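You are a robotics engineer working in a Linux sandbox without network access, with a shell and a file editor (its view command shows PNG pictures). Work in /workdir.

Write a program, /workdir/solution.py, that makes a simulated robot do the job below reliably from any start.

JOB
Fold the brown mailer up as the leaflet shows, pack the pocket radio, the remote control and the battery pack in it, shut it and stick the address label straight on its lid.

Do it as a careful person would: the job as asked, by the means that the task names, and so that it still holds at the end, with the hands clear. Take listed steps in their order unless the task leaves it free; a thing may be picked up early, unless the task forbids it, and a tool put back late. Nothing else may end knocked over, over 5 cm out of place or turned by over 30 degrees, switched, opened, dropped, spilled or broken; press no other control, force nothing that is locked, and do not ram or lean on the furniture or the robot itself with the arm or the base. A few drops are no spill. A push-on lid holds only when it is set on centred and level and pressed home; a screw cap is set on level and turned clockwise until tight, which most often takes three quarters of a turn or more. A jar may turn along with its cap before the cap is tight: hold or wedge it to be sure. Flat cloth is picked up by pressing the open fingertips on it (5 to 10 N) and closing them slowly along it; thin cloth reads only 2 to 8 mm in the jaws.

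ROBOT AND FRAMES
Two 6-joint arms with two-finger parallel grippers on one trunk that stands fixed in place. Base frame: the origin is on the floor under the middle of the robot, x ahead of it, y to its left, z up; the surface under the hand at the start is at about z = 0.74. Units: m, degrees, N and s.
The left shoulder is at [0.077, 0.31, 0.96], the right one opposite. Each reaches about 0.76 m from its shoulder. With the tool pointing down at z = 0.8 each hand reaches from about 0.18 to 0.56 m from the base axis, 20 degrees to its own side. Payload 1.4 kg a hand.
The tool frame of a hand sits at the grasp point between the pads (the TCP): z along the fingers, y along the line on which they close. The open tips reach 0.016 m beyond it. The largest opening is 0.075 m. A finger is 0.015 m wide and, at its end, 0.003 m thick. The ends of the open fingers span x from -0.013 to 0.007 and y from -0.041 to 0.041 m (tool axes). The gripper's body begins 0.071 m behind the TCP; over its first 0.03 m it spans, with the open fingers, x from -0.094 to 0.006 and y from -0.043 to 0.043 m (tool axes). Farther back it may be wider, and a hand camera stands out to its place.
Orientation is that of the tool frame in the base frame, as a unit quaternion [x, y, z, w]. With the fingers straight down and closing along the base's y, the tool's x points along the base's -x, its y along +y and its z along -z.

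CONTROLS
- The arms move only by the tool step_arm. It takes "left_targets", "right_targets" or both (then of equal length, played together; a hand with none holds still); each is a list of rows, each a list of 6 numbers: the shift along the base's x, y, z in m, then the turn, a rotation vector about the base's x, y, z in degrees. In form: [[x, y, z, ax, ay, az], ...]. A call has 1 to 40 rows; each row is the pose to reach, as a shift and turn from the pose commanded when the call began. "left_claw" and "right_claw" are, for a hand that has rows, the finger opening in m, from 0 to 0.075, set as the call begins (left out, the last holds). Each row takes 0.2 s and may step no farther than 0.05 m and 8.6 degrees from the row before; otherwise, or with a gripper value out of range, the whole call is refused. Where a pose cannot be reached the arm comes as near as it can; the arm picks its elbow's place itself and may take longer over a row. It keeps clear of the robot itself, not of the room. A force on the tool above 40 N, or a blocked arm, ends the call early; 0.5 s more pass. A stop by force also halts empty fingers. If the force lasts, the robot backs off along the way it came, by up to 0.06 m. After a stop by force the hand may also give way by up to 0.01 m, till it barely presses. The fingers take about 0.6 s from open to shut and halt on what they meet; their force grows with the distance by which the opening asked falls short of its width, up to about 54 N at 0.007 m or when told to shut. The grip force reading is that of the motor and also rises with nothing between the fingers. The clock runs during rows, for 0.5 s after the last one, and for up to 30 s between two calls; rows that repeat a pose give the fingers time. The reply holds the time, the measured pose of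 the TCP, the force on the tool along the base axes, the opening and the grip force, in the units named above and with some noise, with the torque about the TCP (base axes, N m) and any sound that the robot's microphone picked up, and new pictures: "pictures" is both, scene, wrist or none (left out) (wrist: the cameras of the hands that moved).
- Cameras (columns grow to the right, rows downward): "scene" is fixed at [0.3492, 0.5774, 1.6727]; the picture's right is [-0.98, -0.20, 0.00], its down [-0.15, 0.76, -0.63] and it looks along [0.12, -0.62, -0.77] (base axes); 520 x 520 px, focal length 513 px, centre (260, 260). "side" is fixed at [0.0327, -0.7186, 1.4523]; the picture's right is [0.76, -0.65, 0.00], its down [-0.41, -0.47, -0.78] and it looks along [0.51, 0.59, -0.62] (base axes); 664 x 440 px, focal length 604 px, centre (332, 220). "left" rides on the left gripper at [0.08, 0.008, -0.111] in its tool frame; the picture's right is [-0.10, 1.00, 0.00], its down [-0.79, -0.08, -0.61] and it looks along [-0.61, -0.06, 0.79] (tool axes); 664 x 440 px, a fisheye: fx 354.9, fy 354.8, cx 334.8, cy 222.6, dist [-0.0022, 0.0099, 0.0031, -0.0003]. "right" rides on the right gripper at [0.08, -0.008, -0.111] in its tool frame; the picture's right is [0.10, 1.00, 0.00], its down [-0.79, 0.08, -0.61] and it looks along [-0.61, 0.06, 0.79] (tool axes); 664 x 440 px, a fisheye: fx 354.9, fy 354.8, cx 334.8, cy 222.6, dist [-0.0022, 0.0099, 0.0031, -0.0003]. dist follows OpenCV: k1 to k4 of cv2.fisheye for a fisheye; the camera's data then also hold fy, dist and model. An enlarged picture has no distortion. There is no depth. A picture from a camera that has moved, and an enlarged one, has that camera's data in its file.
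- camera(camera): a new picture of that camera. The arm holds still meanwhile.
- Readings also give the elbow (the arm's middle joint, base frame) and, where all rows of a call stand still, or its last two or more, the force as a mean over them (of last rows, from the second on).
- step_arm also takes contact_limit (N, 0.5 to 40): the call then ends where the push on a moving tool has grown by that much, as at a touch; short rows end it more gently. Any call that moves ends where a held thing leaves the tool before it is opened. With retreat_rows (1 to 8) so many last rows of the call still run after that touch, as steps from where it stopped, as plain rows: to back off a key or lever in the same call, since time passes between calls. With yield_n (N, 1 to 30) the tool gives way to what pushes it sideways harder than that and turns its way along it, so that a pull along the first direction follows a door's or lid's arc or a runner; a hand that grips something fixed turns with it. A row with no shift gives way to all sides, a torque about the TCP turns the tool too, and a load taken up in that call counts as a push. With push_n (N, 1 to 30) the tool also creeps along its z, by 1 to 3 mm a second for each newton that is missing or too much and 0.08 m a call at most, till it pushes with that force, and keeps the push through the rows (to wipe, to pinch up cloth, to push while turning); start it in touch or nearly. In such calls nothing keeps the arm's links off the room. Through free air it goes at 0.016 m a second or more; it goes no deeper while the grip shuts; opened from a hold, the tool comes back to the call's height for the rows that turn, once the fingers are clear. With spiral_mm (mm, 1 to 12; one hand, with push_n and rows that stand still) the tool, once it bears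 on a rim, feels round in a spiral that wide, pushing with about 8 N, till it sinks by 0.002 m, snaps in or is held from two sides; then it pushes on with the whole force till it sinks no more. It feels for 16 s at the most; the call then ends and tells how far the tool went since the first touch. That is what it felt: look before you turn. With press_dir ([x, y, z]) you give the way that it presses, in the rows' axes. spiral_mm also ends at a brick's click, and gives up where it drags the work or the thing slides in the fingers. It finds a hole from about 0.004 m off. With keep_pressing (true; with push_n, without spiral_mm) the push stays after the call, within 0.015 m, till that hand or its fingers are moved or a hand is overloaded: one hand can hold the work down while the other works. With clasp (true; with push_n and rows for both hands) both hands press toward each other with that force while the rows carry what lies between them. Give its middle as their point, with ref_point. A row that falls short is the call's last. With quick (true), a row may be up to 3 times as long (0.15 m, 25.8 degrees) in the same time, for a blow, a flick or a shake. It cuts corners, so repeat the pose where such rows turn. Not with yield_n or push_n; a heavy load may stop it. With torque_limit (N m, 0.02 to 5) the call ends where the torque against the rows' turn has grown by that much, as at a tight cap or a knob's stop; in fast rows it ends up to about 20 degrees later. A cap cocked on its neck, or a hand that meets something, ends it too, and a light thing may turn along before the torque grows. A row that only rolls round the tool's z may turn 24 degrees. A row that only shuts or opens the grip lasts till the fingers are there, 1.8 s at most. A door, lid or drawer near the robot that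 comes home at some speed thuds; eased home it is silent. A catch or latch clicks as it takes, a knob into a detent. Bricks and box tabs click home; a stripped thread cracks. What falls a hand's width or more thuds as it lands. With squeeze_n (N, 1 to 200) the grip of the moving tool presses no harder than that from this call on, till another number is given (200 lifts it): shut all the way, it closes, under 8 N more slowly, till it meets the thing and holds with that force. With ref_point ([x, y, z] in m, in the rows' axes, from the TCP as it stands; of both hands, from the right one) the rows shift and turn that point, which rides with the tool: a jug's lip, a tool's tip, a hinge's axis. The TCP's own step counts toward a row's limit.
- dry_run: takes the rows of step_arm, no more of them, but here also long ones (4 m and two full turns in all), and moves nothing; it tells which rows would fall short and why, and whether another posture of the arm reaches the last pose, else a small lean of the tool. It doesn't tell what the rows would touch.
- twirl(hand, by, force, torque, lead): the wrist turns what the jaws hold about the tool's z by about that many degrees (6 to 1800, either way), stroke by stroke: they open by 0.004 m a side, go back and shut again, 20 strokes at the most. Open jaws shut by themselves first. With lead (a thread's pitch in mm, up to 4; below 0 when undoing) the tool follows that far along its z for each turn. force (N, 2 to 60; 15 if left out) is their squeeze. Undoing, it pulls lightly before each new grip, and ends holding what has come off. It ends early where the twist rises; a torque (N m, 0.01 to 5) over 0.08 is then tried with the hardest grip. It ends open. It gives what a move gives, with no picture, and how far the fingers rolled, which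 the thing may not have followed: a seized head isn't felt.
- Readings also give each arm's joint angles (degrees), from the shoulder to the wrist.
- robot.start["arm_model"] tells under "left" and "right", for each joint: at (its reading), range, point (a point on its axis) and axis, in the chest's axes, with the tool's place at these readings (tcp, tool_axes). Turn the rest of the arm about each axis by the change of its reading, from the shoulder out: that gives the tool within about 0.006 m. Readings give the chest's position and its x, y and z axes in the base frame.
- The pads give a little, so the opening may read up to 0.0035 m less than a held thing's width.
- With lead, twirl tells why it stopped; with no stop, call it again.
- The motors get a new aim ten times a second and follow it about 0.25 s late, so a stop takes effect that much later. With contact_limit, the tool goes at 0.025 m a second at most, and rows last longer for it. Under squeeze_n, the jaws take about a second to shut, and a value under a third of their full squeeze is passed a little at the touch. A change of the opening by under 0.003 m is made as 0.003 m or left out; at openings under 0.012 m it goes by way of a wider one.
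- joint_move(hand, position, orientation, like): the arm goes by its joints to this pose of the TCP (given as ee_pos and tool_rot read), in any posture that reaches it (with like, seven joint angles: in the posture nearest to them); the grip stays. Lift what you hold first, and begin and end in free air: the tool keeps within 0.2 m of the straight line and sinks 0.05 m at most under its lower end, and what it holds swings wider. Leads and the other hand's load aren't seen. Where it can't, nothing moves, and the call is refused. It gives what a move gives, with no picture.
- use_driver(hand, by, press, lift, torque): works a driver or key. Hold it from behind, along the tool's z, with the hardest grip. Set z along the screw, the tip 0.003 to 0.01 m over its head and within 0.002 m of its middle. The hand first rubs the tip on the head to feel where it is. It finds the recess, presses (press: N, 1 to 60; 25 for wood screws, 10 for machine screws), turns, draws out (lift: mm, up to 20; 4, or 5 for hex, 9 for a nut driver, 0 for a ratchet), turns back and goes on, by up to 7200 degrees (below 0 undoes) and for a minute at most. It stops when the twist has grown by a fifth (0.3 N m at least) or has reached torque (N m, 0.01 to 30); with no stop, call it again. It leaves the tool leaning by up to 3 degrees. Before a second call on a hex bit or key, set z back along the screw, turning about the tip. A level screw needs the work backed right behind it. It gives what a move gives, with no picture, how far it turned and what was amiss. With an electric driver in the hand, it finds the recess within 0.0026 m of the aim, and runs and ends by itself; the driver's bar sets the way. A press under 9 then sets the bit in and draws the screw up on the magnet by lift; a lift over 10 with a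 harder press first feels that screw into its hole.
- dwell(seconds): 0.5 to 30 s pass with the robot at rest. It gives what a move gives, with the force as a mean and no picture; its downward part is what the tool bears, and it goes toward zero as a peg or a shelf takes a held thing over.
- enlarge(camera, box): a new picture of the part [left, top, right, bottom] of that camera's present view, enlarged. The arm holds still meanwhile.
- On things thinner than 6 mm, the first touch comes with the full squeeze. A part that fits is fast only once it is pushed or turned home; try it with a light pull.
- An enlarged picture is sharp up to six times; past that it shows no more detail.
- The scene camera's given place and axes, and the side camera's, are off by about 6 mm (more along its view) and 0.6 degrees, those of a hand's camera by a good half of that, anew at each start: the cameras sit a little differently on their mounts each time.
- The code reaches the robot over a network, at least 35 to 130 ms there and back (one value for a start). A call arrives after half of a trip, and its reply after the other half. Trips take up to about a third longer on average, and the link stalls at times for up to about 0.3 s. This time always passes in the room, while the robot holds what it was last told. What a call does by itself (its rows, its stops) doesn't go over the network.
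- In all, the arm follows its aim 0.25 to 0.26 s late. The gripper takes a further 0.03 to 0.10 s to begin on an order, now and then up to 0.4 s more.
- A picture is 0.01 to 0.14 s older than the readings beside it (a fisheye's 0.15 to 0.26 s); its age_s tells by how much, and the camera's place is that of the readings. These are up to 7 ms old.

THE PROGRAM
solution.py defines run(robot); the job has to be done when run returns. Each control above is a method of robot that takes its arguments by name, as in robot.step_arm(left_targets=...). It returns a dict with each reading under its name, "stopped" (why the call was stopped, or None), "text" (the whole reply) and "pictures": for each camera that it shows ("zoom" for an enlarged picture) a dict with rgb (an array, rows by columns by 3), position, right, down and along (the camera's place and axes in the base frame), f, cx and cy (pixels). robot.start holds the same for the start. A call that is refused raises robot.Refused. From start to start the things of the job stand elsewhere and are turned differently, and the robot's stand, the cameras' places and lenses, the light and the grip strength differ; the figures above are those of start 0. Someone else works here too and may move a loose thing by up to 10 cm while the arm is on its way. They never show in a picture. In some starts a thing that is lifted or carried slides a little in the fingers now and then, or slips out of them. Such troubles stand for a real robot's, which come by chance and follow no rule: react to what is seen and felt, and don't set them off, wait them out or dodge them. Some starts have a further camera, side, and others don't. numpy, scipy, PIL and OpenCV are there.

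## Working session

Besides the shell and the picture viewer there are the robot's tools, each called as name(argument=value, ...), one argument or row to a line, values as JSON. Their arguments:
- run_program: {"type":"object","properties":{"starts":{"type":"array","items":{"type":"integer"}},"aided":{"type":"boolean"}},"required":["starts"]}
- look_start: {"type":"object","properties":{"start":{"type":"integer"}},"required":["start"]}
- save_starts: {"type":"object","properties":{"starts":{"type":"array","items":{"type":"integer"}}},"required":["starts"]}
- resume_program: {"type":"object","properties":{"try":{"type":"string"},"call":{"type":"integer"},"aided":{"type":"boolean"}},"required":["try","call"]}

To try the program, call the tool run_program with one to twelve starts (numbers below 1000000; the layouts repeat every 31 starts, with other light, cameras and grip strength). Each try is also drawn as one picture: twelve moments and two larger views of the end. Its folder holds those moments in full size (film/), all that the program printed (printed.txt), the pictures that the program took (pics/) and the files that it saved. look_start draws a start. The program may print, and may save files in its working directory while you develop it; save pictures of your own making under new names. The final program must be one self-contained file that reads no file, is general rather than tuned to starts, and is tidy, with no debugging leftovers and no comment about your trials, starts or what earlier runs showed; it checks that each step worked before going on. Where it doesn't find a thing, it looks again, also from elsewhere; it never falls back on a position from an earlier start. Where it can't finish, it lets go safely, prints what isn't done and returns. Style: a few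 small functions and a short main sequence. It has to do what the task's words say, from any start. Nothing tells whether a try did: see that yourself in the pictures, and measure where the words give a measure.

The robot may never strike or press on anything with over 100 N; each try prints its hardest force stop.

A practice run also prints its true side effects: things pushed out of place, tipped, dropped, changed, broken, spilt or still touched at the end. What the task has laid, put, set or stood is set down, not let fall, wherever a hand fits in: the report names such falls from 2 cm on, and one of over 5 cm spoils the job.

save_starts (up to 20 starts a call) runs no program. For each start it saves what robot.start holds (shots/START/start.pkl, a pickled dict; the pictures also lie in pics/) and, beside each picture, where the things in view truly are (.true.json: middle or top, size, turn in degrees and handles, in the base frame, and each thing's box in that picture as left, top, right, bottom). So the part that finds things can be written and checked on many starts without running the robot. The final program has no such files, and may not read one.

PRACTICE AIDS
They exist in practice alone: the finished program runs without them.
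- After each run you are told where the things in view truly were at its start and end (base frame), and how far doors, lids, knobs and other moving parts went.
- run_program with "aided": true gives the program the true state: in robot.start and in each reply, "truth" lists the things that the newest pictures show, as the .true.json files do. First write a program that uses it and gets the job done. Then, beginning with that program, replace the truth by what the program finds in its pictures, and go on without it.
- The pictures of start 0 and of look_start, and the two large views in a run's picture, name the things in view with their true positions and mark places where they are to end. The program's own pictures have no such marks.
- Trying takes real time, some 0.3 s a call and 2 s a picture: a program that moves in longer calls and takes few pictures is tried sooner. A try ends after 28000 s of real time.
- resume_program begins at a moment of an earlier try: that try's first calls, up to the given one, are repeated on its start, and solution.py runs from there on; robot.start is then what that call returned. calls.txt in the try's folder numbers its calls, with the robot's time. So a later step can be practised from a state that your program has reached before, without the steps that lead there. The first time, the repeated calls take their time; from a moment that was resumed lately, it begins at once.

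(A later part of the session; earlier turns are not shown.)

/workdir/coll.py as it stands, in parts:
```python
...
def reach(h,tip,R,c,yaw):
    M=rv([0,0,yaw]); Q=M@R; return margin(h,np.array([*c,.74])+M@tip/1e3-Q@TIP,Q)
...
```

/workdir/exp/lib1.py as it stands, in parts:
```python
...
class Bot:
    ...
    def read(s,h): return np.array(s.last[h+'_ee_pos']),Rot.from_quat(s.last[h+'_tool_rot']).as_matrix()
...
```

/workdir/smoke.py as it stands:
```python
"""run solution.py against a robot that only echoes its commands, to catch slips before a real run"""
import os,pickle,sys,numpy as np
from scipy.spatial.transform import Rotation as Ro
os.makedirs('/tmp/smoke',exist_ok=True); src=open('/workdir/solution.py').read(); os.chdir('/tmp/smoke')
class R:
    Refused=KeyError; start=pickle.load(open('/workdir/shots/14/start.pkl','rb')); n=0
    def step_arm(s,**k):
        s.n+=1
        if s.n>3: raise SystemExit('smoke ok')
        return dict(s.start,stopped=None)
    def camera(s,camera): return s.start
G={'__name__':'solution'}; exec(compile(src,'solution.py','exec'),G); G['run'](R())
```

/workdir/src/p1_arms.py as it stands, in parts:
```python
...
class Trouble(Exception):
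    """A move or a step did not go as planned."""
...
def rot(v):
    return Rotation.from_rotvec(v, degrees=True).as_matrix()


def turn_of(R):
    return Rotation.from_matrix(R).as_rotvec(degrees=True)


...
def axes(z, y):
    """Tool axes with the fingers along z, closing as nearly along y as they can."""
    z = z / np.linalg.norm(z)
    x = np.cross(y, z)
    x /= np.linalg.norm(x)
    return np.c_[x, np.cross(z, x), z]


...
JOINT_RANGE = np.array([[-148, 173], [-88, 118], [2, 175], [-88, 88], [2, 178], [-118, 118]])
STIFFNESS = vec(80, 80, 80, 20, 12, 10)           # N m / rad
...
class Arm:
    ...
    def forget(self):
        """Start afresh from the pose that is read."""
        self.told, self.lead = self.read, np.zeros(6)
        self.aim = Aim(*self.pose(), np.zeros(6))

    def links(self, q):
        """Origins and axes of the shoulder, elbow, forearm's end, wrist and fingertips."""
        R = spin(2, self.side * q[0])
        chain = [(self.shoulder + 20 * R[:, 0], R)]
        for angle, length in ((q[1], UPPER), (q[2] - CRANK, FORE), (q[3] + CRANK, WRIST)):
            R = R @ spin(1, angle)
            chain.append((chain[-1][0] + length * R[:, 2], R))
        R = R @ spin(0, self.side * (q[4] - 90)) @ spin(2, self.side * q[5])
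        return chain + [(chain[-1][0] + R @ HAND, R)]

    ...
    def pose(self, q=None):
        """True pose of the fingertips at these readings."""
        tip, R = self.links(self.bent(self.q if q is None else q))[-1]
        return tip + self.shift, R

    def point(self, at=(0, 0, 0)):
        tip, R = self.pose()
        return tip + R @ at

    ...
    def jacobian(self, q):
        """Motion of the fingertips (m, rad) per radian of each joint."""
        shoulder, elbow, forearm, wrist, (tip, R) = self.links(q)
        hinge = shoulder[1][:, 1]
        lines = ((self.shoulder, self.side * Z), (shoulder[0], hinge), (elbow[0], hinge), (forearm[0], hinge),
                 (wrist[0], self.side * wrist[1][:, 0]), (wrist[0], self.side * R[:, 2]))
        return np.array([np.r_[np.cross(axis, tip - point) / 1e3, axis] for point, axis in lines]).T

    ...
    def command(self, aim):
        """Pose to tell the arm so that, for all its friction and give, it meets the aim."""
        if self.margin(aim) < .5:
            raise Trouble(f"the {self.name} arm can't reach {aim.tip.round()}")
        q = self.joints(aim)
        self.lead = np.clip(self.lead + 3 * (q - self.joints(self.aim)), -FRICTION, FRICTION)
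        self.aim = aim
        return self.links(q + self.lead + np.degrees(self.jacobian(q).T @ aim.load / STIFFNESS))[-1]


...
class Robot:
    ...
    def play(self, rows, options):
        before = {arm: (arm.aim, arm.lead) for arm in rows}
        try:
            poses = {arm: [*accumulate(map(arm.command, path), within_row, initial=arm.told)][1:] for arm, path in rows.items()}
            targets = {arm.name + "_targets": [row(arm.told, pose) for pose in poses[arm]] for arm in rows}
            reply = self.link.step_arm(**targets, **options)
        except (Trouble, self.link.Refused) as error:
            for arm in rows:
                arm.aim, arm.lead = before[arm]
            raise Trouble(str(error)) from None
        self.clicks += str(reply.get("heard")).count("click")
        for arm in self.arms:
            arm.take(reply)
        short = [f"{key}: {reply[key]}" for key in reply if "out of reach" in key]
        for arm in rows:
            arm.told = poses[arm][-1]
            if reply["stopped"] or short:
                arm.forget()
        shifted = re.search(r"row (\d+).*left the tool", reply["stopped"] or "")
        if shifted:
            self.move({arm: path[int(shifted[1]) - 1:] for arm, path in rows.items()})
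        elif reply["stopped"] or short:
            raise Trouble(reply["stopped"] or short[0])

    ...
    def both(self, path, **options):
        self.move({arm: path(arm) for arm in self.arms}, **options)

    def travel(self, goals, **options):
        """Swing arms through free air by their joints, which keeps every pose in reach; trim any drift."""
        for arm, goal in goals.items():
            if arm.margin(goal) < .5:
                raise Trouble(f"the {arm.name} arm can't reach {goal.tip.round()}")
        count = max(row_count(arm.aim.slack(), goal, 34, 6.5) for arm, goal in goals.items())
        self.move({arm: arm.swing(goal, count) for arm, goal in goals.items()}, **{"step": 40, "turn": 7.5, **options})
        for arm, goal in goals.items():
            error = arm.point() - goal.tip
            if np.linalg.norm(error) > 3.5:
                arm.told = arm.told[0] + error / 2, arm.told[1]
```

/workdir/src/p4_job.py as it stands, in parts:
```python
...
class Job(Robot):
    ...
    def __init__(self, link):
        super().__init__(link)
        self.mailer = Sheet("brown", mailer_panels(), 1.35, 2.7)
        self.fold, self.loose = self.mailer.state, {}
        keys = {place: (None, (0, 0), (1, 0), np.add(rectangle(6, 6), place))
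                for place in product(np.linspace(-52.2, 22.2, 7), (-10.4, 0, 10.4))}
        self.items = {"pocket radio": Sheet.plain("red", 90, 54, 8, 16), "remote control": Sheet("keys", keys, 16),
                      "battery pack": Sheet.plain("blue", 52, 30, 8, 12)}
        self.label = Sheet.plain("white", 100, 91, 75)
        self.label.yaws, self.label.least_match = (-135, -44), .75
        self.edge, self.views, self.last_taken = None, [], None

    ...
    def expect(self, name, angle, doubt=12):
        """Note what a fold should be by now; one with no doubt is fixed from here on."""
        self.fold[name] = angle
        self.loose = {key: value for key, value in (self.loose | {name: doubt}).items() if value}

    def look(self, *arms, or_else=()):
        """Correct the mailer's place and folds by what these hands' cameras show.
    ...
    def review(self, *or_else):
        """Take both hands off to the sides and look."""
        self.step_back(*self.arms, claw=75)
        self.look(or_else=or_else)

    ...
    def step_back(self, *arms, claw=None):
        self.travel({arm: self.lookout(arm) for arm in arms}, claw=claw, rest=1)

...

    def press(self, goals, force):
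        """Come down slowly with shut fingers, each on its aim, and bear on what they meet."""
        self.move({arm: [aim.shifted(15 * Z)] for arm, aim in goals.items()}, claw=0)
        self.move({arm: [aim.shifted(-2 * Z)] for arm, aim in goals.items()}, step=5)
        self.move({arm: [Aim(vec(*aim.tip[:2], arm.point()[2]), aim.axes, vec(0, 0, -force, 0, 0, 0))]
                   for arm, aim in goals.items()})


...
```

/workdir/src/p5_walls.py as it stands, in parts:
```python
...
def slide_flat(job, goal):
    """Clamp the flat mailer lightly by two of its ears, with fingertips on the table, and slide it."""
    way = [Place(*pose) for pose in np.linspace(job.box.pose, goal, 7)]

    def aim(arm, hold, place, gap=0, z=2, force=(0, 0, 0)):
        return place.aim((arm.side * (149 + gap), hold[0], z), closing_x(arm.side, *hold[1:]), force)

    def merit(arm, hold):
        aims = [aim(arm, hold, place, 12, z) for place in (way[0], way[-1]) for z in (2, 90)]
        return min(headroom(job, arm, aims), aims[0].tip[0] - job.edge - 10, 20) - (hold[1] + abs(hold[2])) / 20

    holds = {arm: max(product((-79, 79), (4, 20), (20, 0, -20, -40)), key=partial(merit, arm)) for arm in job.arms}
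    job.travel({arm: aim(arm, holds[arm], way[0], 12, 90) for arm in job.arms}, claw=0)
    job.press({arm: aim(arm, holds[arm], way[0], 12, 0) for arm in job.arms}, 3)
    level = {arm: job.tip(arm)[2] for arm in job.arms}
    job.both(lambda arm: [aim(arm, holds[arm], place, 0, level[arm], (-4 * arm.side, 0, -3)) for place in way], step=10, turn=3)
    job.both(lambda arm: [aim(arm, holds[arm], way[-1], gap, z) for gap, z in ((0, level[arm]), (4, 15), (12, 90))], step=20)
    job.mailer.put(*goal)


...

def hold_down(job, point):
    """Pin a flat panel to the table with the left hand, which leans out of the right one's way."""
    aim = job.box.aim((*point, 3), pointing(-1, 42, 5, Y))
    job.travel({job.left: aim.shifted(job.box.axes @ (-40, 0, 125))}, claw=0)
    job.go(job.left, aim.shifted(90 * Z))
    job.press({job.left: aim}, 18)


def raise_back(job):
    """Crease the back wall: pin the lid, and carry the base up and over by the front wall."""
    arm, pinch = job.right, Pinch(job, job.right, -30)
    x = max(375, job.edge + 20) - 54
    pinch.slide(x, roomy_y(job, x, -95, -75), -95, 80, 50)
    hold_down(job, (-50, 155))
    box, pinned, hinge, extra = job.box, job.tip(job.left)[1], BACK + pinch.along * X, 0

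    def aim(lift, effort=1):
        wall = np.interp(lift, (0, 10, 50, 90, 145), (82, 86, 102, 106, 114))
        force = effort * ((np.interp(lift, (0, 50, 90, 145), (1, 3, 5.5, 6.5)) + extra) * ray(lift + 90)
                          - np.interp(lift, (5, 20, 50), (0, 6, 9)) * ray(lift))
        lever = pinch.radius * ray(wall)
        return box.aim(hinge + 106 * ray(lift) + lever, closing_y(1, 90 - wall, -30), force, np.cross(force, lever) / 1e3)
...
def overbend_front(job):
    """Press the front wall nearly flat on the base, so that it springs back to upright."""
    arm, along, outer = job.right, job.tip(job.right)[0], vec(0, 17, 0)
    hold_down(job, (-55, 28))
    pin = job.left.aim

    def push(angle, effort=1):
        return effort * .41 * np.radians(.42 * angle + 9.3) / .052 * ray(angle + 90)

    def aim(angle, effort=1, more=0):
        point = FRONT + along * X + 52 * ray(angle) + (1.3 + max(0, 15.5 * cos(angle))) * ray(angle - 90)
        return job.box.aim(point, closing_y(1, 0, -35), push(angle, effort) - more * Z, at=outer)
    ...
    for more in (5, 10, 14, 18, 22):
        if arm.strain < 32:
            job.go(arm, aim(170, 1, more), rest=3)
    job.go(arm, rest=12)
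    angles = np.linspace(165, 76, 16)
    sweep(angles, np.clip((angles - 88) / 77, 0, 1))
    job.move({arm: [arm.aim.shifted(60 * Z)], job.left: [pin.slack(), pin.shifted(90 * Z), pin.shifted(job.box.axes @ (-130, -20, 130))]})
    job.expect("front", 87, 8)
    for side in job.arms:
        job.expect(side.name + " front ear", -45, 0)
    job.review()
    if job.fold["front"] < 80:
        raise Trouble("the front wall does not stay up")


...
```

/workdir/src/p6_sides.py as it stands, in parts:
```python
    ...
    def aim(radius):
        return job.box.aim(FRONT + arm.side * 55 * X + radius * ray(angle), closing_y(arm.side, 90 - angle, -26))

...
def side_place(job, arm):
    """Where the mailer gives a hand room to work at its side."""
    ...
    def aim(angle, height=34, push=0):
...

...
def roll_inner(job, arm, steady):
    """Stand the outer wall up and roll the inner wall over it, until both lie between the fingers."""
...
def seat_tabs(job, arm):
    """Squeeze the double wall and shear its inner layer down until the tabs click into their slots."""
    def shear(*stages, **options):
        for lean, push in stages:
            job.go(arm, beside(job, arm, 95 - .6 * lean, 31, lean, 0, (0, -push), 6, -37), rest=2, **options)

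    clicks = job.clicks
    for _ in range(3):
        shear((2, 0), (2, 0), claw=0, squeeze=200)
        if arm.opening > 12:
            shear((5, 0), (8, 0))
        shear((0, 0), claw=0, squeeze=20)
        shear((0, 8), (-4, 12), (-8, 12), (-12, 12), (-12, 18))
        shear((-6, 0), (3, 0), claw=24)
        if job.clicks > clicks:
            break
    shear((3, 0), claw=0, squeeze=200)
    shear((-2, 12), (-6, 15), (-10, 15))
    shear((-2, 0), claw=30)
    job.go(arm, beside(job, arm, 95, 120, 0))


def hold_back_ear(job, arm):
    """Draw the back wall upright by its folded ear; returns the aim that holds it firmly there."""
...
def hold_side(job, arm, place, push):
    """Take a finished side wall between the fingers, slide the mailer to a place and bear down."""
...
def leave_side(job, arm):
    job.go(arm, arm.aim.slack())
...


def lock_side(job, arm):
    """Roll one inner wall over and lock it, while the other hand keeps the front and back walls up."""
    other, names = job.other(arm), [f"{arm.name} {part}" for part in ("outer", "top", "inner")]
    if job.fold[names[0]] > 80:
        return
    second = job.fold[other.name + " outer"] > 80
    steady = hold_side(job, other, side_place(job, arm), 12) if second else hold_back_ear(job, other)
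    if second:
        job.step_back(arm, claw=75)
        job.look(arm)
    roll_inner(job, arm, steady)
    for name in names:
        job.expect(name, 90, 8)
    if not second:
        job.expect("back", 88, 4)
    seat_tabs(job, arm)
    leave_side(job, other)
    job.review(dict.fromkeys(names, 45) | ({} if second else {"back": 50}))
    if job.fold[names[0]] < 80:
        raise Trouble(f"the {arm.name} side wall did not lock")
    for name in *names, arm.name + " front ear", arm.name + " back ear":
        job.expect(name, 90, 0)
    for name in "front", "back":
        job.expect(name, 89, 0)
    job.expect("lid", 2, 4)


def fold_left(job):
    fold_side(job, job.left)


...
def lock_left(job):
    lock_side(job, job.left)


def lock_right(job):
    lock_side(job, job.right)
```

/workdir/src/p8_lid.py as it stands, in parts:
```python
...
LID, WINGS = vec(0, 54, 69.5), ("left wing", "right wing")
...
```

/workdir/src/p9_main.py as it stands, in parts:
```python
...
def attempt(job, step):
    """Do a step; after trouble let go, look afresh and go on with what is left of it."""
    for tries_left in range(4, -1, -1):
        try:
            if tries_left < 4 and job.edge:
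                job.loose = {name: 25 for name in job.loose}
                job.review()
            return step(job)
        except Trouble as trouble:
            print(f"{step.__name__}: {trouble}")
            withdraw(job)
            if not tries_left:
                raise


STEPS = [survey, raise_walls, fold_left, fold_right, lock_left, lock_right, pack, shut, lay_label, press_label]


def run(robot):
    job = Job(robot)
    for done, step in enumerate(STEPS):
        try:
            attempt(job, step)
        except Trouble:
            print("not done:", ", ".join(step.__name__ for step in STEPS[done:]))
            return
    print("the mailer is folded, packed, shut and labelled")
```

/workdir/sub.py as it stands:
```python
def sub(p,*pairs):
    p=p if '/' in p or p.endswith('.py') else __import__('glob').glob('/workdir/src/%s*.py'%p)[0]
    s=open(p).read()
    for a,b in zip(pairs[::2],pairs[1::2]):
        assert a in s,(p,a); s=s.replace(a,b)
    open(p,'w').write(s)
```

```bash
cd /workdir && grep -E "slide_flat|LOOK.*lay_out" runs/131_start4/log.txt | sed 's/<[a-z_]*:[0-9]*//g; s/  */ /g; s/\[ /[/g' | cut -c1-190 | head -24; grep -E "slide_flat|LOOK.*lay_out" runs/131_start1/log.txt | sed 's/<[a-z_]*:[0-9]*//g; s/  */ /g; s/\[ /[/g' | cut -c1-190 | head -16
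```

```text
LOOK 2 #45 lay_out:933 m0.96 0.2s [306.6 -175.2 -98.8] > [306.8 -175.7 -98.7] err [-1.2 1.3 0.3] 
 #46 t58 slide_flat:921 L[-161 79 90]>[-160 76 91] o0.0 f[-1 -1 1] s7 R[161 79 90]>[163 80 88] o0.0 f[0 -1 2] s6 
 #47 t60 press:792 L[-161 79 15]>[-160 76 14] o0.0 f[-1 0 1] s1 R[161 79 15]>[162 78 13] o0.0 f[0 0 0] s2 
 #48 t61 press:793 L[-161 79 -2]>[-159 77 0] o0.0 f[-1 0 0] s3 R[161 79 -2]>[161 78 1] o0.0 f[0 0 -3] s4 
 #49 t62 press:794 L[-161 79 0]>[-160 77 0] o0.0 f[-1 -1 -2] s2 R[161 79 1]>[162 77 1] o0.0 f[0 0 -3] s2 
 #50 t66 slide_flat:924 L[-200 126 0]>[-187 110 0] o0.0 f[2 3 -2] s3 R[94 171 1]>[105 135 2] o0.0 f[-6 6 -9] s11 
 #51 t68 slide_flat:925 L[-212 125 90]>[-209 122 89] o0.0 f[-1 0 2] s2 R[106 173 90]>[111 174 87] o0.0 f[-1 0 2] s6 
LOOK 3 #54 lay_out:940 m0.95 0.4s [383. -145.7 -90. ] > [349.7 -153.3 -89.9] err [0.7 1.7 1.1] 
 #55 t72 slide_flat:921 L[-161 79 90]>[-161 79 91] o0.0 f[0 0 -1] s3 R[161 79 90]>[160 83 91] o0.0 f[0 0 -1] s6 
 #56 t74 press:792 L[-161 79 15]>[-161 78 14] o0.0 f[-1 -1 1] s3 R[161 79 15]>[161 77 13] o0.0 f[0 0 0] s5 
 #57 t75 press:793 L[-161 79 -2]>[-160 78 -1] o0.0 f[0 0 0] s3 R[161 79 -2]>[161 78 1] o0.0 f[0 0 -2] s3 
 #58 t76 press:794 L[-161 79 -1]>[-162 79 -1] o0.0 f[-1 -1 -2] s5 R[161 79 1]>[162 78 2] o0.0 f[0 0 -3] s2 
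 #59 t78 slide_flat:924 L[-159 113 -1]>[-155 86 0] o0.0 f[4 5 -5] s7 R[139 112 2]>[139 85 3] o0.0 f[-4 5 -6] s8 
 #60 t80 slide_flat:925 L[-171 113 90]>[-170 110 90] o0.0 f[-1 0 1] s7 R[151 112 90]>[156 110 89] o0.0 f[0 0 1] s2 
LOOK 4 #63 lay_out:940 m0.96 0.4s [383. -143.3 -90. ] > [358.3 -147.6 -88.4] err [-0.7 1.4 0.6] 
 #64 t84 slide_flat:921 L[-161 79 90]>[-159 82 90] o0.0 f[0 0 -1] s4 R[161 79 90]>[164 76 90] o0.0 f[0 0 1] s6 
 #65 t86 press:792 L[-161 79 15]>[-160 81 15] o0.0 f[1 0 -1] s4 R[161 79 15]>[161 78 16] o0.0 f[0 0 0] s1 
 #66 t87 press:793 L[-161 79 -2]>[-161 78 -1] o0.0 f[0 0 -1] s3 R[161 79 -2]>[160 78 2] o0.0 f[0 1 -3] s3 
 #67 t88 press:794 L[-161 79 -1]>[-163 79 -1] o0.0 f[0 0 -4] s3 R[161 79 2]>[160 78 2] o0.0 f[0 0 -3] s1 
 #68 t90 slide_flat:924 L[-146 108 -1]>[-150 80 0] o0.0 f[6 5 -5] s11 R[152 100 2]>[140 80 2] o0.0 f[-2 4 -5] s9 
 #69 t92 slide_flat:925 L[-158 108 90]>[-159 107 87] o0.0 f[-1 0 1] s2 R[164 99 90]>[164 99 88] o0.0 f[0 0 1] s4 
LOOK 5 #72 lay_out:940 m0.96 0.4s [383. -147.6 -90. ] > [360.9 -141.9 -89.2] err [-0.1 1.1 0.8] 
 #73 t96 slide_flat:921 L[-161 -79 90]>[-163 -78 93] o0.0 f[1 0 -2] s2 R[161 79 90]>[162 79 90] o0.0 f[0 0 -1] s6 
 #74 t98 press:792 L[-161 -79 15]>[-162 -80 16] o0.0 f[0 0 -2] s2 R[161 79 15]>[159 79 15] o0.0 f[0 0 0] s2 
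LOOK 2 #39 lay_out:933 m0.97 0.2s [330.4 22.5 -87.5] > [331.5 22.2 -87.6] err [4.5 0.2 0.4] 
 #40 t52 slide_flat:921 L[-161 79 90]>[-161 81 90] o0.0 f[0 0 -1] s5 R[161 79 90]>[158 80 90] o0.0 f[0 0 -1] s3 
 #41 t53 press:792 L[-161 79 15]>[-161 81 14] o0.0 f[0 0 -1] s1 R[161 79 15]>[159 79 13] o0.0 f[0 0 1] s1 
 #42 t54 press:793 L[-161 79 -2]>[-161 80 -1] o0.0 f[0 0 -1] s5 R[161 79 -2]>[158 80 0] o0.0 f[0 0 -2] s4 
 #43 t55 press:794 L[-161 79 -1]>[-162 80 -1] o0.0 f[0 0 -4] s5 R[161 79 0]>[159 79 0] o0.0 f[0 0 -3] s4 
 #44 t58 slide_flat:924 L[-114 135 -1]>[-129 104 -1] o0.0 f[7 6 -8] s8 R[184 123 0]>[164 106 0] o0.0 f[-1 4 -5] s8 
 #45 t60 slide_flat:925 L[-126 136 90]>[-129 137 87] o0.0 f[1 0 2] s3 R[196 123 90]>[193 122 88] o0.0 f[1 0 1] s2 
LOOK 3 #48 lay_out:940 m0.96 0.4s [383. -7.8 -90. ] > [357.3 4.5 -89.5] err [6.3 0.5 0.5] 
 #49 t65 slide_flat:921 L[-161 79 90]>[-162 78 89] o0.0 f[0 0 1] s6 R[161 -79 90]>[160 -78 89] o0.0 f[0 0 0] s2 
 #50 t66 press:792 L[-161 79 15]>[-161 80 13] o0.0 f[0 0 0] s2 R[161 -79 15]>[160 -81 15] o0.0 f[0 0 0] s2 
 #51 t68 press:793 L[-161 79 -2]>[-161 80 -1] o0.0 f[0 0 -1] s5 R[161 -79 -2]>[160 -80 0] o0.0 f[0 0 -2] s4 
 #52 t68 press:794 L[-161 79 -1]>[-161 79 -1] o0.0 f[0 0 -3] s6 R[161 -79 0]>[160 -80 -1] o0.0 f[0 0 -3] s3 
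 #53 t71 slide_flat:924 L[-128 106 -1]>[-135 91 -1] o0.0 f[6 3 -7] s8 R[169 -55 -1]>[154 -66 0] o0.0 f[0 3 -3] s5 
 #54 t72 slide_flat:925 L[-140 106 90]>[-142 108 88] o0.0 f[0 0 0] s3 R[181 -55 90]>[177 -54 91] o0.0 f[1 0 1] s2 
LOOK 4 #57 lay_out:940 m0.96 0.4s [383. -15.5 -90. ] > [369.6 -7.9 -92.3] err [5.6 0.1 -0.3] 
 #58 t77 slide_flat:921 L[-161 -79 90]>[-163 -80 89] o0.0 f[0 0 0] s2 R[161 -79 90]>[159 -79 87] o0.0 f[1 0 2] s3 
```

```bash
cd /workdir && for s in 6 7 8; do echo == $s; grep -E "overbend_front" runs/131_start$s/log.txt | sed 's/<[a-z_]*:[0-9]*//g; s/  */ /g; s/\[ /[/g; s/ o0.0//g; s/ t[0-9]* / /' | cut -c1-150 | sed -n '5,8p;12,16p'; done
```

```text
== 6
 #129 press:794 L[-55 28 6]>[-57 27 2] f[-1 -1 -16] s19 other s7
 #130 sweep:1111 R[64 -50 52]>[67 -33 54] o34.3 f[-1 3 2] s3 L[-55 28 6]>[-56 27 1] f[-3 -5 -15] s18 
 #131 sweep:1111 R[64 14 12]>[67 -1 19] o32.7 f[-5 8 -24] s19 L[-55 28 6]>[-55 30 1] f[-3 -3 -15] s18 
 #132 overbend_front:1119 R[64 14 12]>[67 -2 19] o32.3 f[-5 8 -29] s23 other s19
 #136 overbend_front:1119 R[64 14 12]>[68 -7 13] o33.7 f[-4 8 -44] s34 other s17
 #137 overbend_front:1120 R[64 14 12]>[68 -7 13] o33.7 f[-4 8 -44] s35 other s17
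 #138 sweep:1111 R[64 -54 51]>[64 -55 51] o35.3 f[0 0 0] s3 L[-55 28 6]>[-55 31 1] f[-3 -2 -15] s16 
 #139 overbend_front:1123 R[64 -54 111]>[63 -55 111] o35.3 f[0 0 1] s2 L[-185 8 136]>[-183 9 135] f[-1 -1 1] s3 
 #140 overbend_front:1127 L[-250 -35 150]>[-249 -35 148] o74.9 f[-2 0 2] s2 R[130 -35 150]>[130 -36 151] o74.9 f[0 1 -1] s3 
== 7
 #112 press:794 L[-55 28 6]>[-57 25 2] f[-1 -1 -16] s19 other s6
 #113 sweep:1111 R[66 -50 52]>[70 -38 52] o34.3 f[-1 4 2] s3 L[-55 28 6]>[-55 24 1] f[-3 -5 -15] s16 
 #114 sweep:1111 R[66 14 12]>[65 22 31] o34.3 f[-6 7 -25] s22 L[-55 28 6]>[-55 27 1] f[-4 -3 -15] s17 
 #115 overbend_front:1119 R[66 14 12]>[65 25 22] o34.3 f[-3 4 -24] s19 other s17
 #119 overbend_front:1119 R[66 14 12]>[67 21 14] o34.3 f[-2 5 -38] s33 other s15
 #120 overbend_front:1120 R[66 14 12]>[67 21 14] o34.3 f[-2 5 -38] s33 other s16
 #121 sweep:1111 R[66 -54 51]>[68 -54 51] o34.0 f[-1 0 0] s3 L[-55 28 6]>[-55 27 2] f[-3 -2 -15] s16 
 #122 overbend_front:1123 R[66 -54 111]>[68 -55 110] o34.0 f[-1 0 0] s2 L[-185 8 136]>[-185 9 135] f[-1 0 0] s4 
 #123 overbend_front:1127 L[-190 -33 150]>[-192 -34 149] o75.1 f[0 0 0] s3 R[190 -33 150]>[190 -34 150] o74.8 f[0 0 0] s2 
== 8
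 #107 press:794 L[-55 28 6]>[-57 25 3] f[-1 -1 -17] s19 other s9
 #108 sweep:1111 R[65 -50 52]>[74 -36 48] o34.3 f[-1 3 4] s4 L[-55 28 6]>[-55 23 2] f[-2 -5 -15] s18 
 #109 sweep:1111 R[65 14 12]>[70 17 29] o34.3 f[-8 8 -26] s24 L[-55 28 6]>[-55 26 2] f[-3 -3 -15] s17 
 #110 overbend_front:1119 R[65 14 12]>[70 20 20] o34.3 f[-5 6 -26] s23 other s16
 #114 overbend_front:1120 R[65 14 12]>[72 16 13] o34.3 f[-3 6 -36] s35 other s15
 #115 sweep:1111 R[65 -54 51]>[66 -54 49] o34.0 f[0 -1 1] s2 L[-55 28 6]>[-55 26 3] f[-2 -2 -15] s18 
 #116 overbend_front:1123 R[65 -54 111]>[65 -54 110] o34.0 f[0 0 0] s2 L[-185 8 136]>[-185 7 134] f[0 0 1] s2 
 #117 overbend_front:1127 L[-190 -35 150]>[-190 -36 149] o74.8 f[-1 0 1] s2 R[190 -35 150]>[190 -35 150] o75.1 f[0 0 1] s2 
LOOK 8 #119 overbend_front:1127 m0.95 0.3s [386.2 -2.9 -92.7] > [396.4 -8.3 -86.6] err [-3.6 3.7 0.4] fr=87>89(?)~1 ba=49>50(?)~0 Lfrea=-45>-45(-45)~0
```

```bash
cd /workdir && cat > e.py <<'EOF'
from sub import sub
sub('p1','''        return self.links(q + self.lead + np.degrees(self.jacobian(q).T @ aim.load / STIFFNESS))[-1]''',
'''        q = q + self.lead + np.degrees(self.jacobian(q).T @ aim.load / STIFFNESS)
        return self.links(np.clip(q, *(JOINT_RANGE + (-1, 1)).T))[-1]''',
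'''        for arm in rows:
            arm.told = poses[arm][-1]
            if reply["stopped"] or short:
                arm.forget()
''','''        for arm in rows:
            arm.told = poses[arm][-1]
        for arm in self.arms if reply["stopped"] else rows if short else ():
            arm.forget()
''',
'''        for arm, goal in goals.items():
            error = arm.point() - goal.tip
            if np.linalg.norm(error) > 3.5:
                arm.told = arm.told[0] + error / 2, arm.told[1]''',
'''        for arm in goals:
            arm.trim()''',
'''    def links(self, q):''','''    def trim(self):
        """Make good how far a hand that rests in free air has drifted from its aim."""
        tip, R = self.pose()
        shift, turn = tip - self.aim.tip, turn_of(R @ self.aim.axes.T)
        self.told = (self.told[0] + shift * np.interp(np.linalg.norm(shift), (3, 4, 12), (0, .5, .9)),
                     rot(turn * np.interp(np.linalg.norm(turn), (2, 5), (0, .8))) @ self.told[1])

    def links(self, q):''',
'''keeps every pose in reach; trim any drift."""''','''keeps every pose in reach."""''')
sub('p4','(-135, -44), .75','(-135, -44), .55',
'''    def press(self, goals, force):''','''    def press(self, goals, force):''')
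sub('p5','''    job.both(lambda arm: [aim(arm, holds[arm], place, 0, level[arm], (-4 * arm.side, 0, -3)) for place in way], step=10, turn=3)
''','''
    def path(arm):
        aims = [aim(arm, holds[arm], place, 0, level[arm], (-4 * arm.side, 0, -3)) for place in way]
        drag = aims[-1].tip - aims[0].tip
        drag *= 4 / max(8, np.linalg.norm(drag))
        return aims[:1] + [at._replace(load=at.load + np.r_[drag, 0, 0, 0]) for at in aims[1:]]

    job.both(path, step=10, turn=3)
''',
'''    job.press({job.left: aim}, 18)''','''    job.press({job.left: aim}, force)''',
'def hold_down(job, point):','def hold_down(job, point, force):',
'hold_down(job, (-50, 155))','hold_down(job, (-50, 155), 18)',
'hold_down(job, (-55, 28))','hold_down(job, (-50, 28), 25)',
'''    for side in job.arms:
        job.expect(side.name + " front ear", -45, 0)
    job.review()
    if job.fold["front"] < 80:''','''    ears = "left front ear", "right front ear"
    for name in ears:
        job.expect(name, -45, 0)
    job.review({"front": 75} | dict.fromkeys(ears, 0))
    if not 80 < job.fold["front"] < 100:''')
sub('p6','''        shear((0, 8), (-4, 12), (-8, 12), (-12, 12), (-12, 18))
''','''        shear((0, 8), (-4, 12), (-8, 12), (-12, 12), (-12, 18), (-11, 0))
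''','''    shear((-2, 12), (-6, 15), (-10, 15))
''','''    shear((-2, 12), (-6, 15), (-10, 15), (-8, 0))
''')
s=open('src/p6_sides.py').read()
a=s.index('def lock_side'); b=s.index('def fold_left')
s=s[:a]+'''def side_panels(side):
    return [f"{side} {part}" for part in ("outer", "top", "inner")]


def lock_side(job, arm, first):
    """Roll one inner wall over and lock it, while the other hand keeps the front and back walls up."""
    other, names = job.other(arm), side_panels(arm.name)

    def locked():
        return job.fold[names[0]] > 80 and job.fold[names[1]] + job.fold[names[2]] > 150

    if not locked():
        steady = hold_back_ear(job, other) if first else hold_side(job, other, side_place(job, arm), 12)
        if not first:
            job.step_back(arm, claw=75)
            job.look(arm)
        roll_inner(job, arm, steady)
        for name in names + ["back"] * first:
            job.expect(name, 90, 8)
        seat_tabs(job, arm)
        leave_side(job, other)
        job.review(dict.fromkeys(names + ["back"] * first, 47))
    if not locked():
        raise Trouble(f"the {arm.name} side wall did not lock")
    for name in *names, arm.name + " front ear", arm.name + " back ear", "front", "back":
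        job.expect(name, 89.5, 0)
    job.expect("lid", 2, 4)


'''+s[b:]
s=s.replace('lock_side(job, job.left)','lock_side(job, job.left, True)').replace('lock_side(job, job.right)','lock_side(job, job.right, False)')
open('src/p6_sides.py','w').write(s)
sub('p9','''                job.loose = {name: 25 for name in job.loose}
                job.review()
''','''                job.loose = {name: max(10, doubt) for name, doubt in job.loose.items()}
                job.review(*STEPS[step])
''','''STEPS = [survey, raise_walls, fold_left, fold_right, lock_left, lock_right, pack, shut, lay_label, press_label]
''','''def states(names, *angles):
    return [dict(zip(names, row)) for row in angles]


STEPS = {       # each step, with the states in which trouble may leave the mailer
    survey: [],
    raise_walls: states(("front", "back"), (10, 0), (45, 0), (45, 45), (80, 45)),
    fold_left: states(("left outer", "front"), (0, 80), (40, 80)),
    fold_right: states(("right outer", "front"), (0, 80), (40, 80)),
    lock_left: states((*side_panels("left"), "back"), (42, 3, 0, 50), (47, 47, 47, 50), (90, 90, 90, 88)),
    lock_right: states(side_panels("right"), (42, 3, 0), (47, 47, 47), (90, 90, 90)),
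    pack: [],
    shut: states(("lid", "flap", *WINGS), (2, 0, 0, 0), (15, 0, 55, 55), (27, 0, 86, 86), (60, 15, 86, 86),
                 (42, 65, 86, 86), (67, 105, 86, 86), (91, 89, 86, 86)),
    lay_label: [],
    press_label: []}
''','for step in STEPS[done:]))','for step in list(STEPS)[done:]))')
EOF
python3 e.py && grep -n "STEPS" dv/*.py dr smoke.py 2>/dev/null | cut -c1-160; sed -n '/^def climb/,/^def search/p' src/p2_eyes.py
```

```text
dv/base.py:97:        for k,step in list(enumerate(STEPS))[first:upto] if steps is None else enumerate(steps,first):
def climb(sheet, cover, spread):
    """Move each uncertain value in turn to where the sheet covers best."""
    state = dict(sheet.state)
    for size, name in product((.5, .5, .25, .25, .12, .12), spread):
        if size * spread[name] > 1:
            trials = [{**state, name: state[name] + k * size * spread[name]} for k in range(-4, 5)]
            state = max(trials, key=lambda s: cover(s) - 12 * ((s[name] - sheet.state[name]) / spread[name]) ** 2)
    return state


def fit(sheet, views, spread, loose=(1.5, .35), reaches=(12, 8, 5, 3)):
    """Set a sheet's state by its outline in the views; returns the share of the outline that fits."""
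    tints, n = [view.tint(sheet.tint) for view in views], len(spread)
    sizes = np.r_[list(spread.values()), np.tile(np.repeat(loose, 3), len(views))]
    mean = np.r_[[sheet.state[name] for name in spread], np.zeros(6 * len(views))]
    start = climb(sheet, coverage(sheet, views), spread)
    values = np.r_[[start[name] for name in spread], mean[n:]]

    def apply(values):
        sheet.state.update(zip(spread, map(float, values)))
        for view, nudge in zip(views, values[n:].reshape(-1, 6)):
            view.nudge = nudge

    def residual(values):
        apply(values)
        return np.concatenate([misfit(view, sheet, sheet.state, view.found) for view in views])

    for reach in reaches:
        apply(values)
        for view, tint in zip(views, tints):
            view.found = view.edges(sheet, sheet.state, tint, reach)
        values, doubts = solve(residual, values, mean, sizes, max(1, reach / 4))
    sheet.doubt.update(zip(spread, doubts))
    return (abs(residual(values)) < 2).sum() / max(20, sum(view.found[-1] for view in views))


def search(sheet, view, low, high, yaws, cell, hidden):
```

```bash
cd /workdir && ./b all && python3 smoke.py 2>&1 | tail -3
```

```text
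1989 solution.py
smoke ok
```

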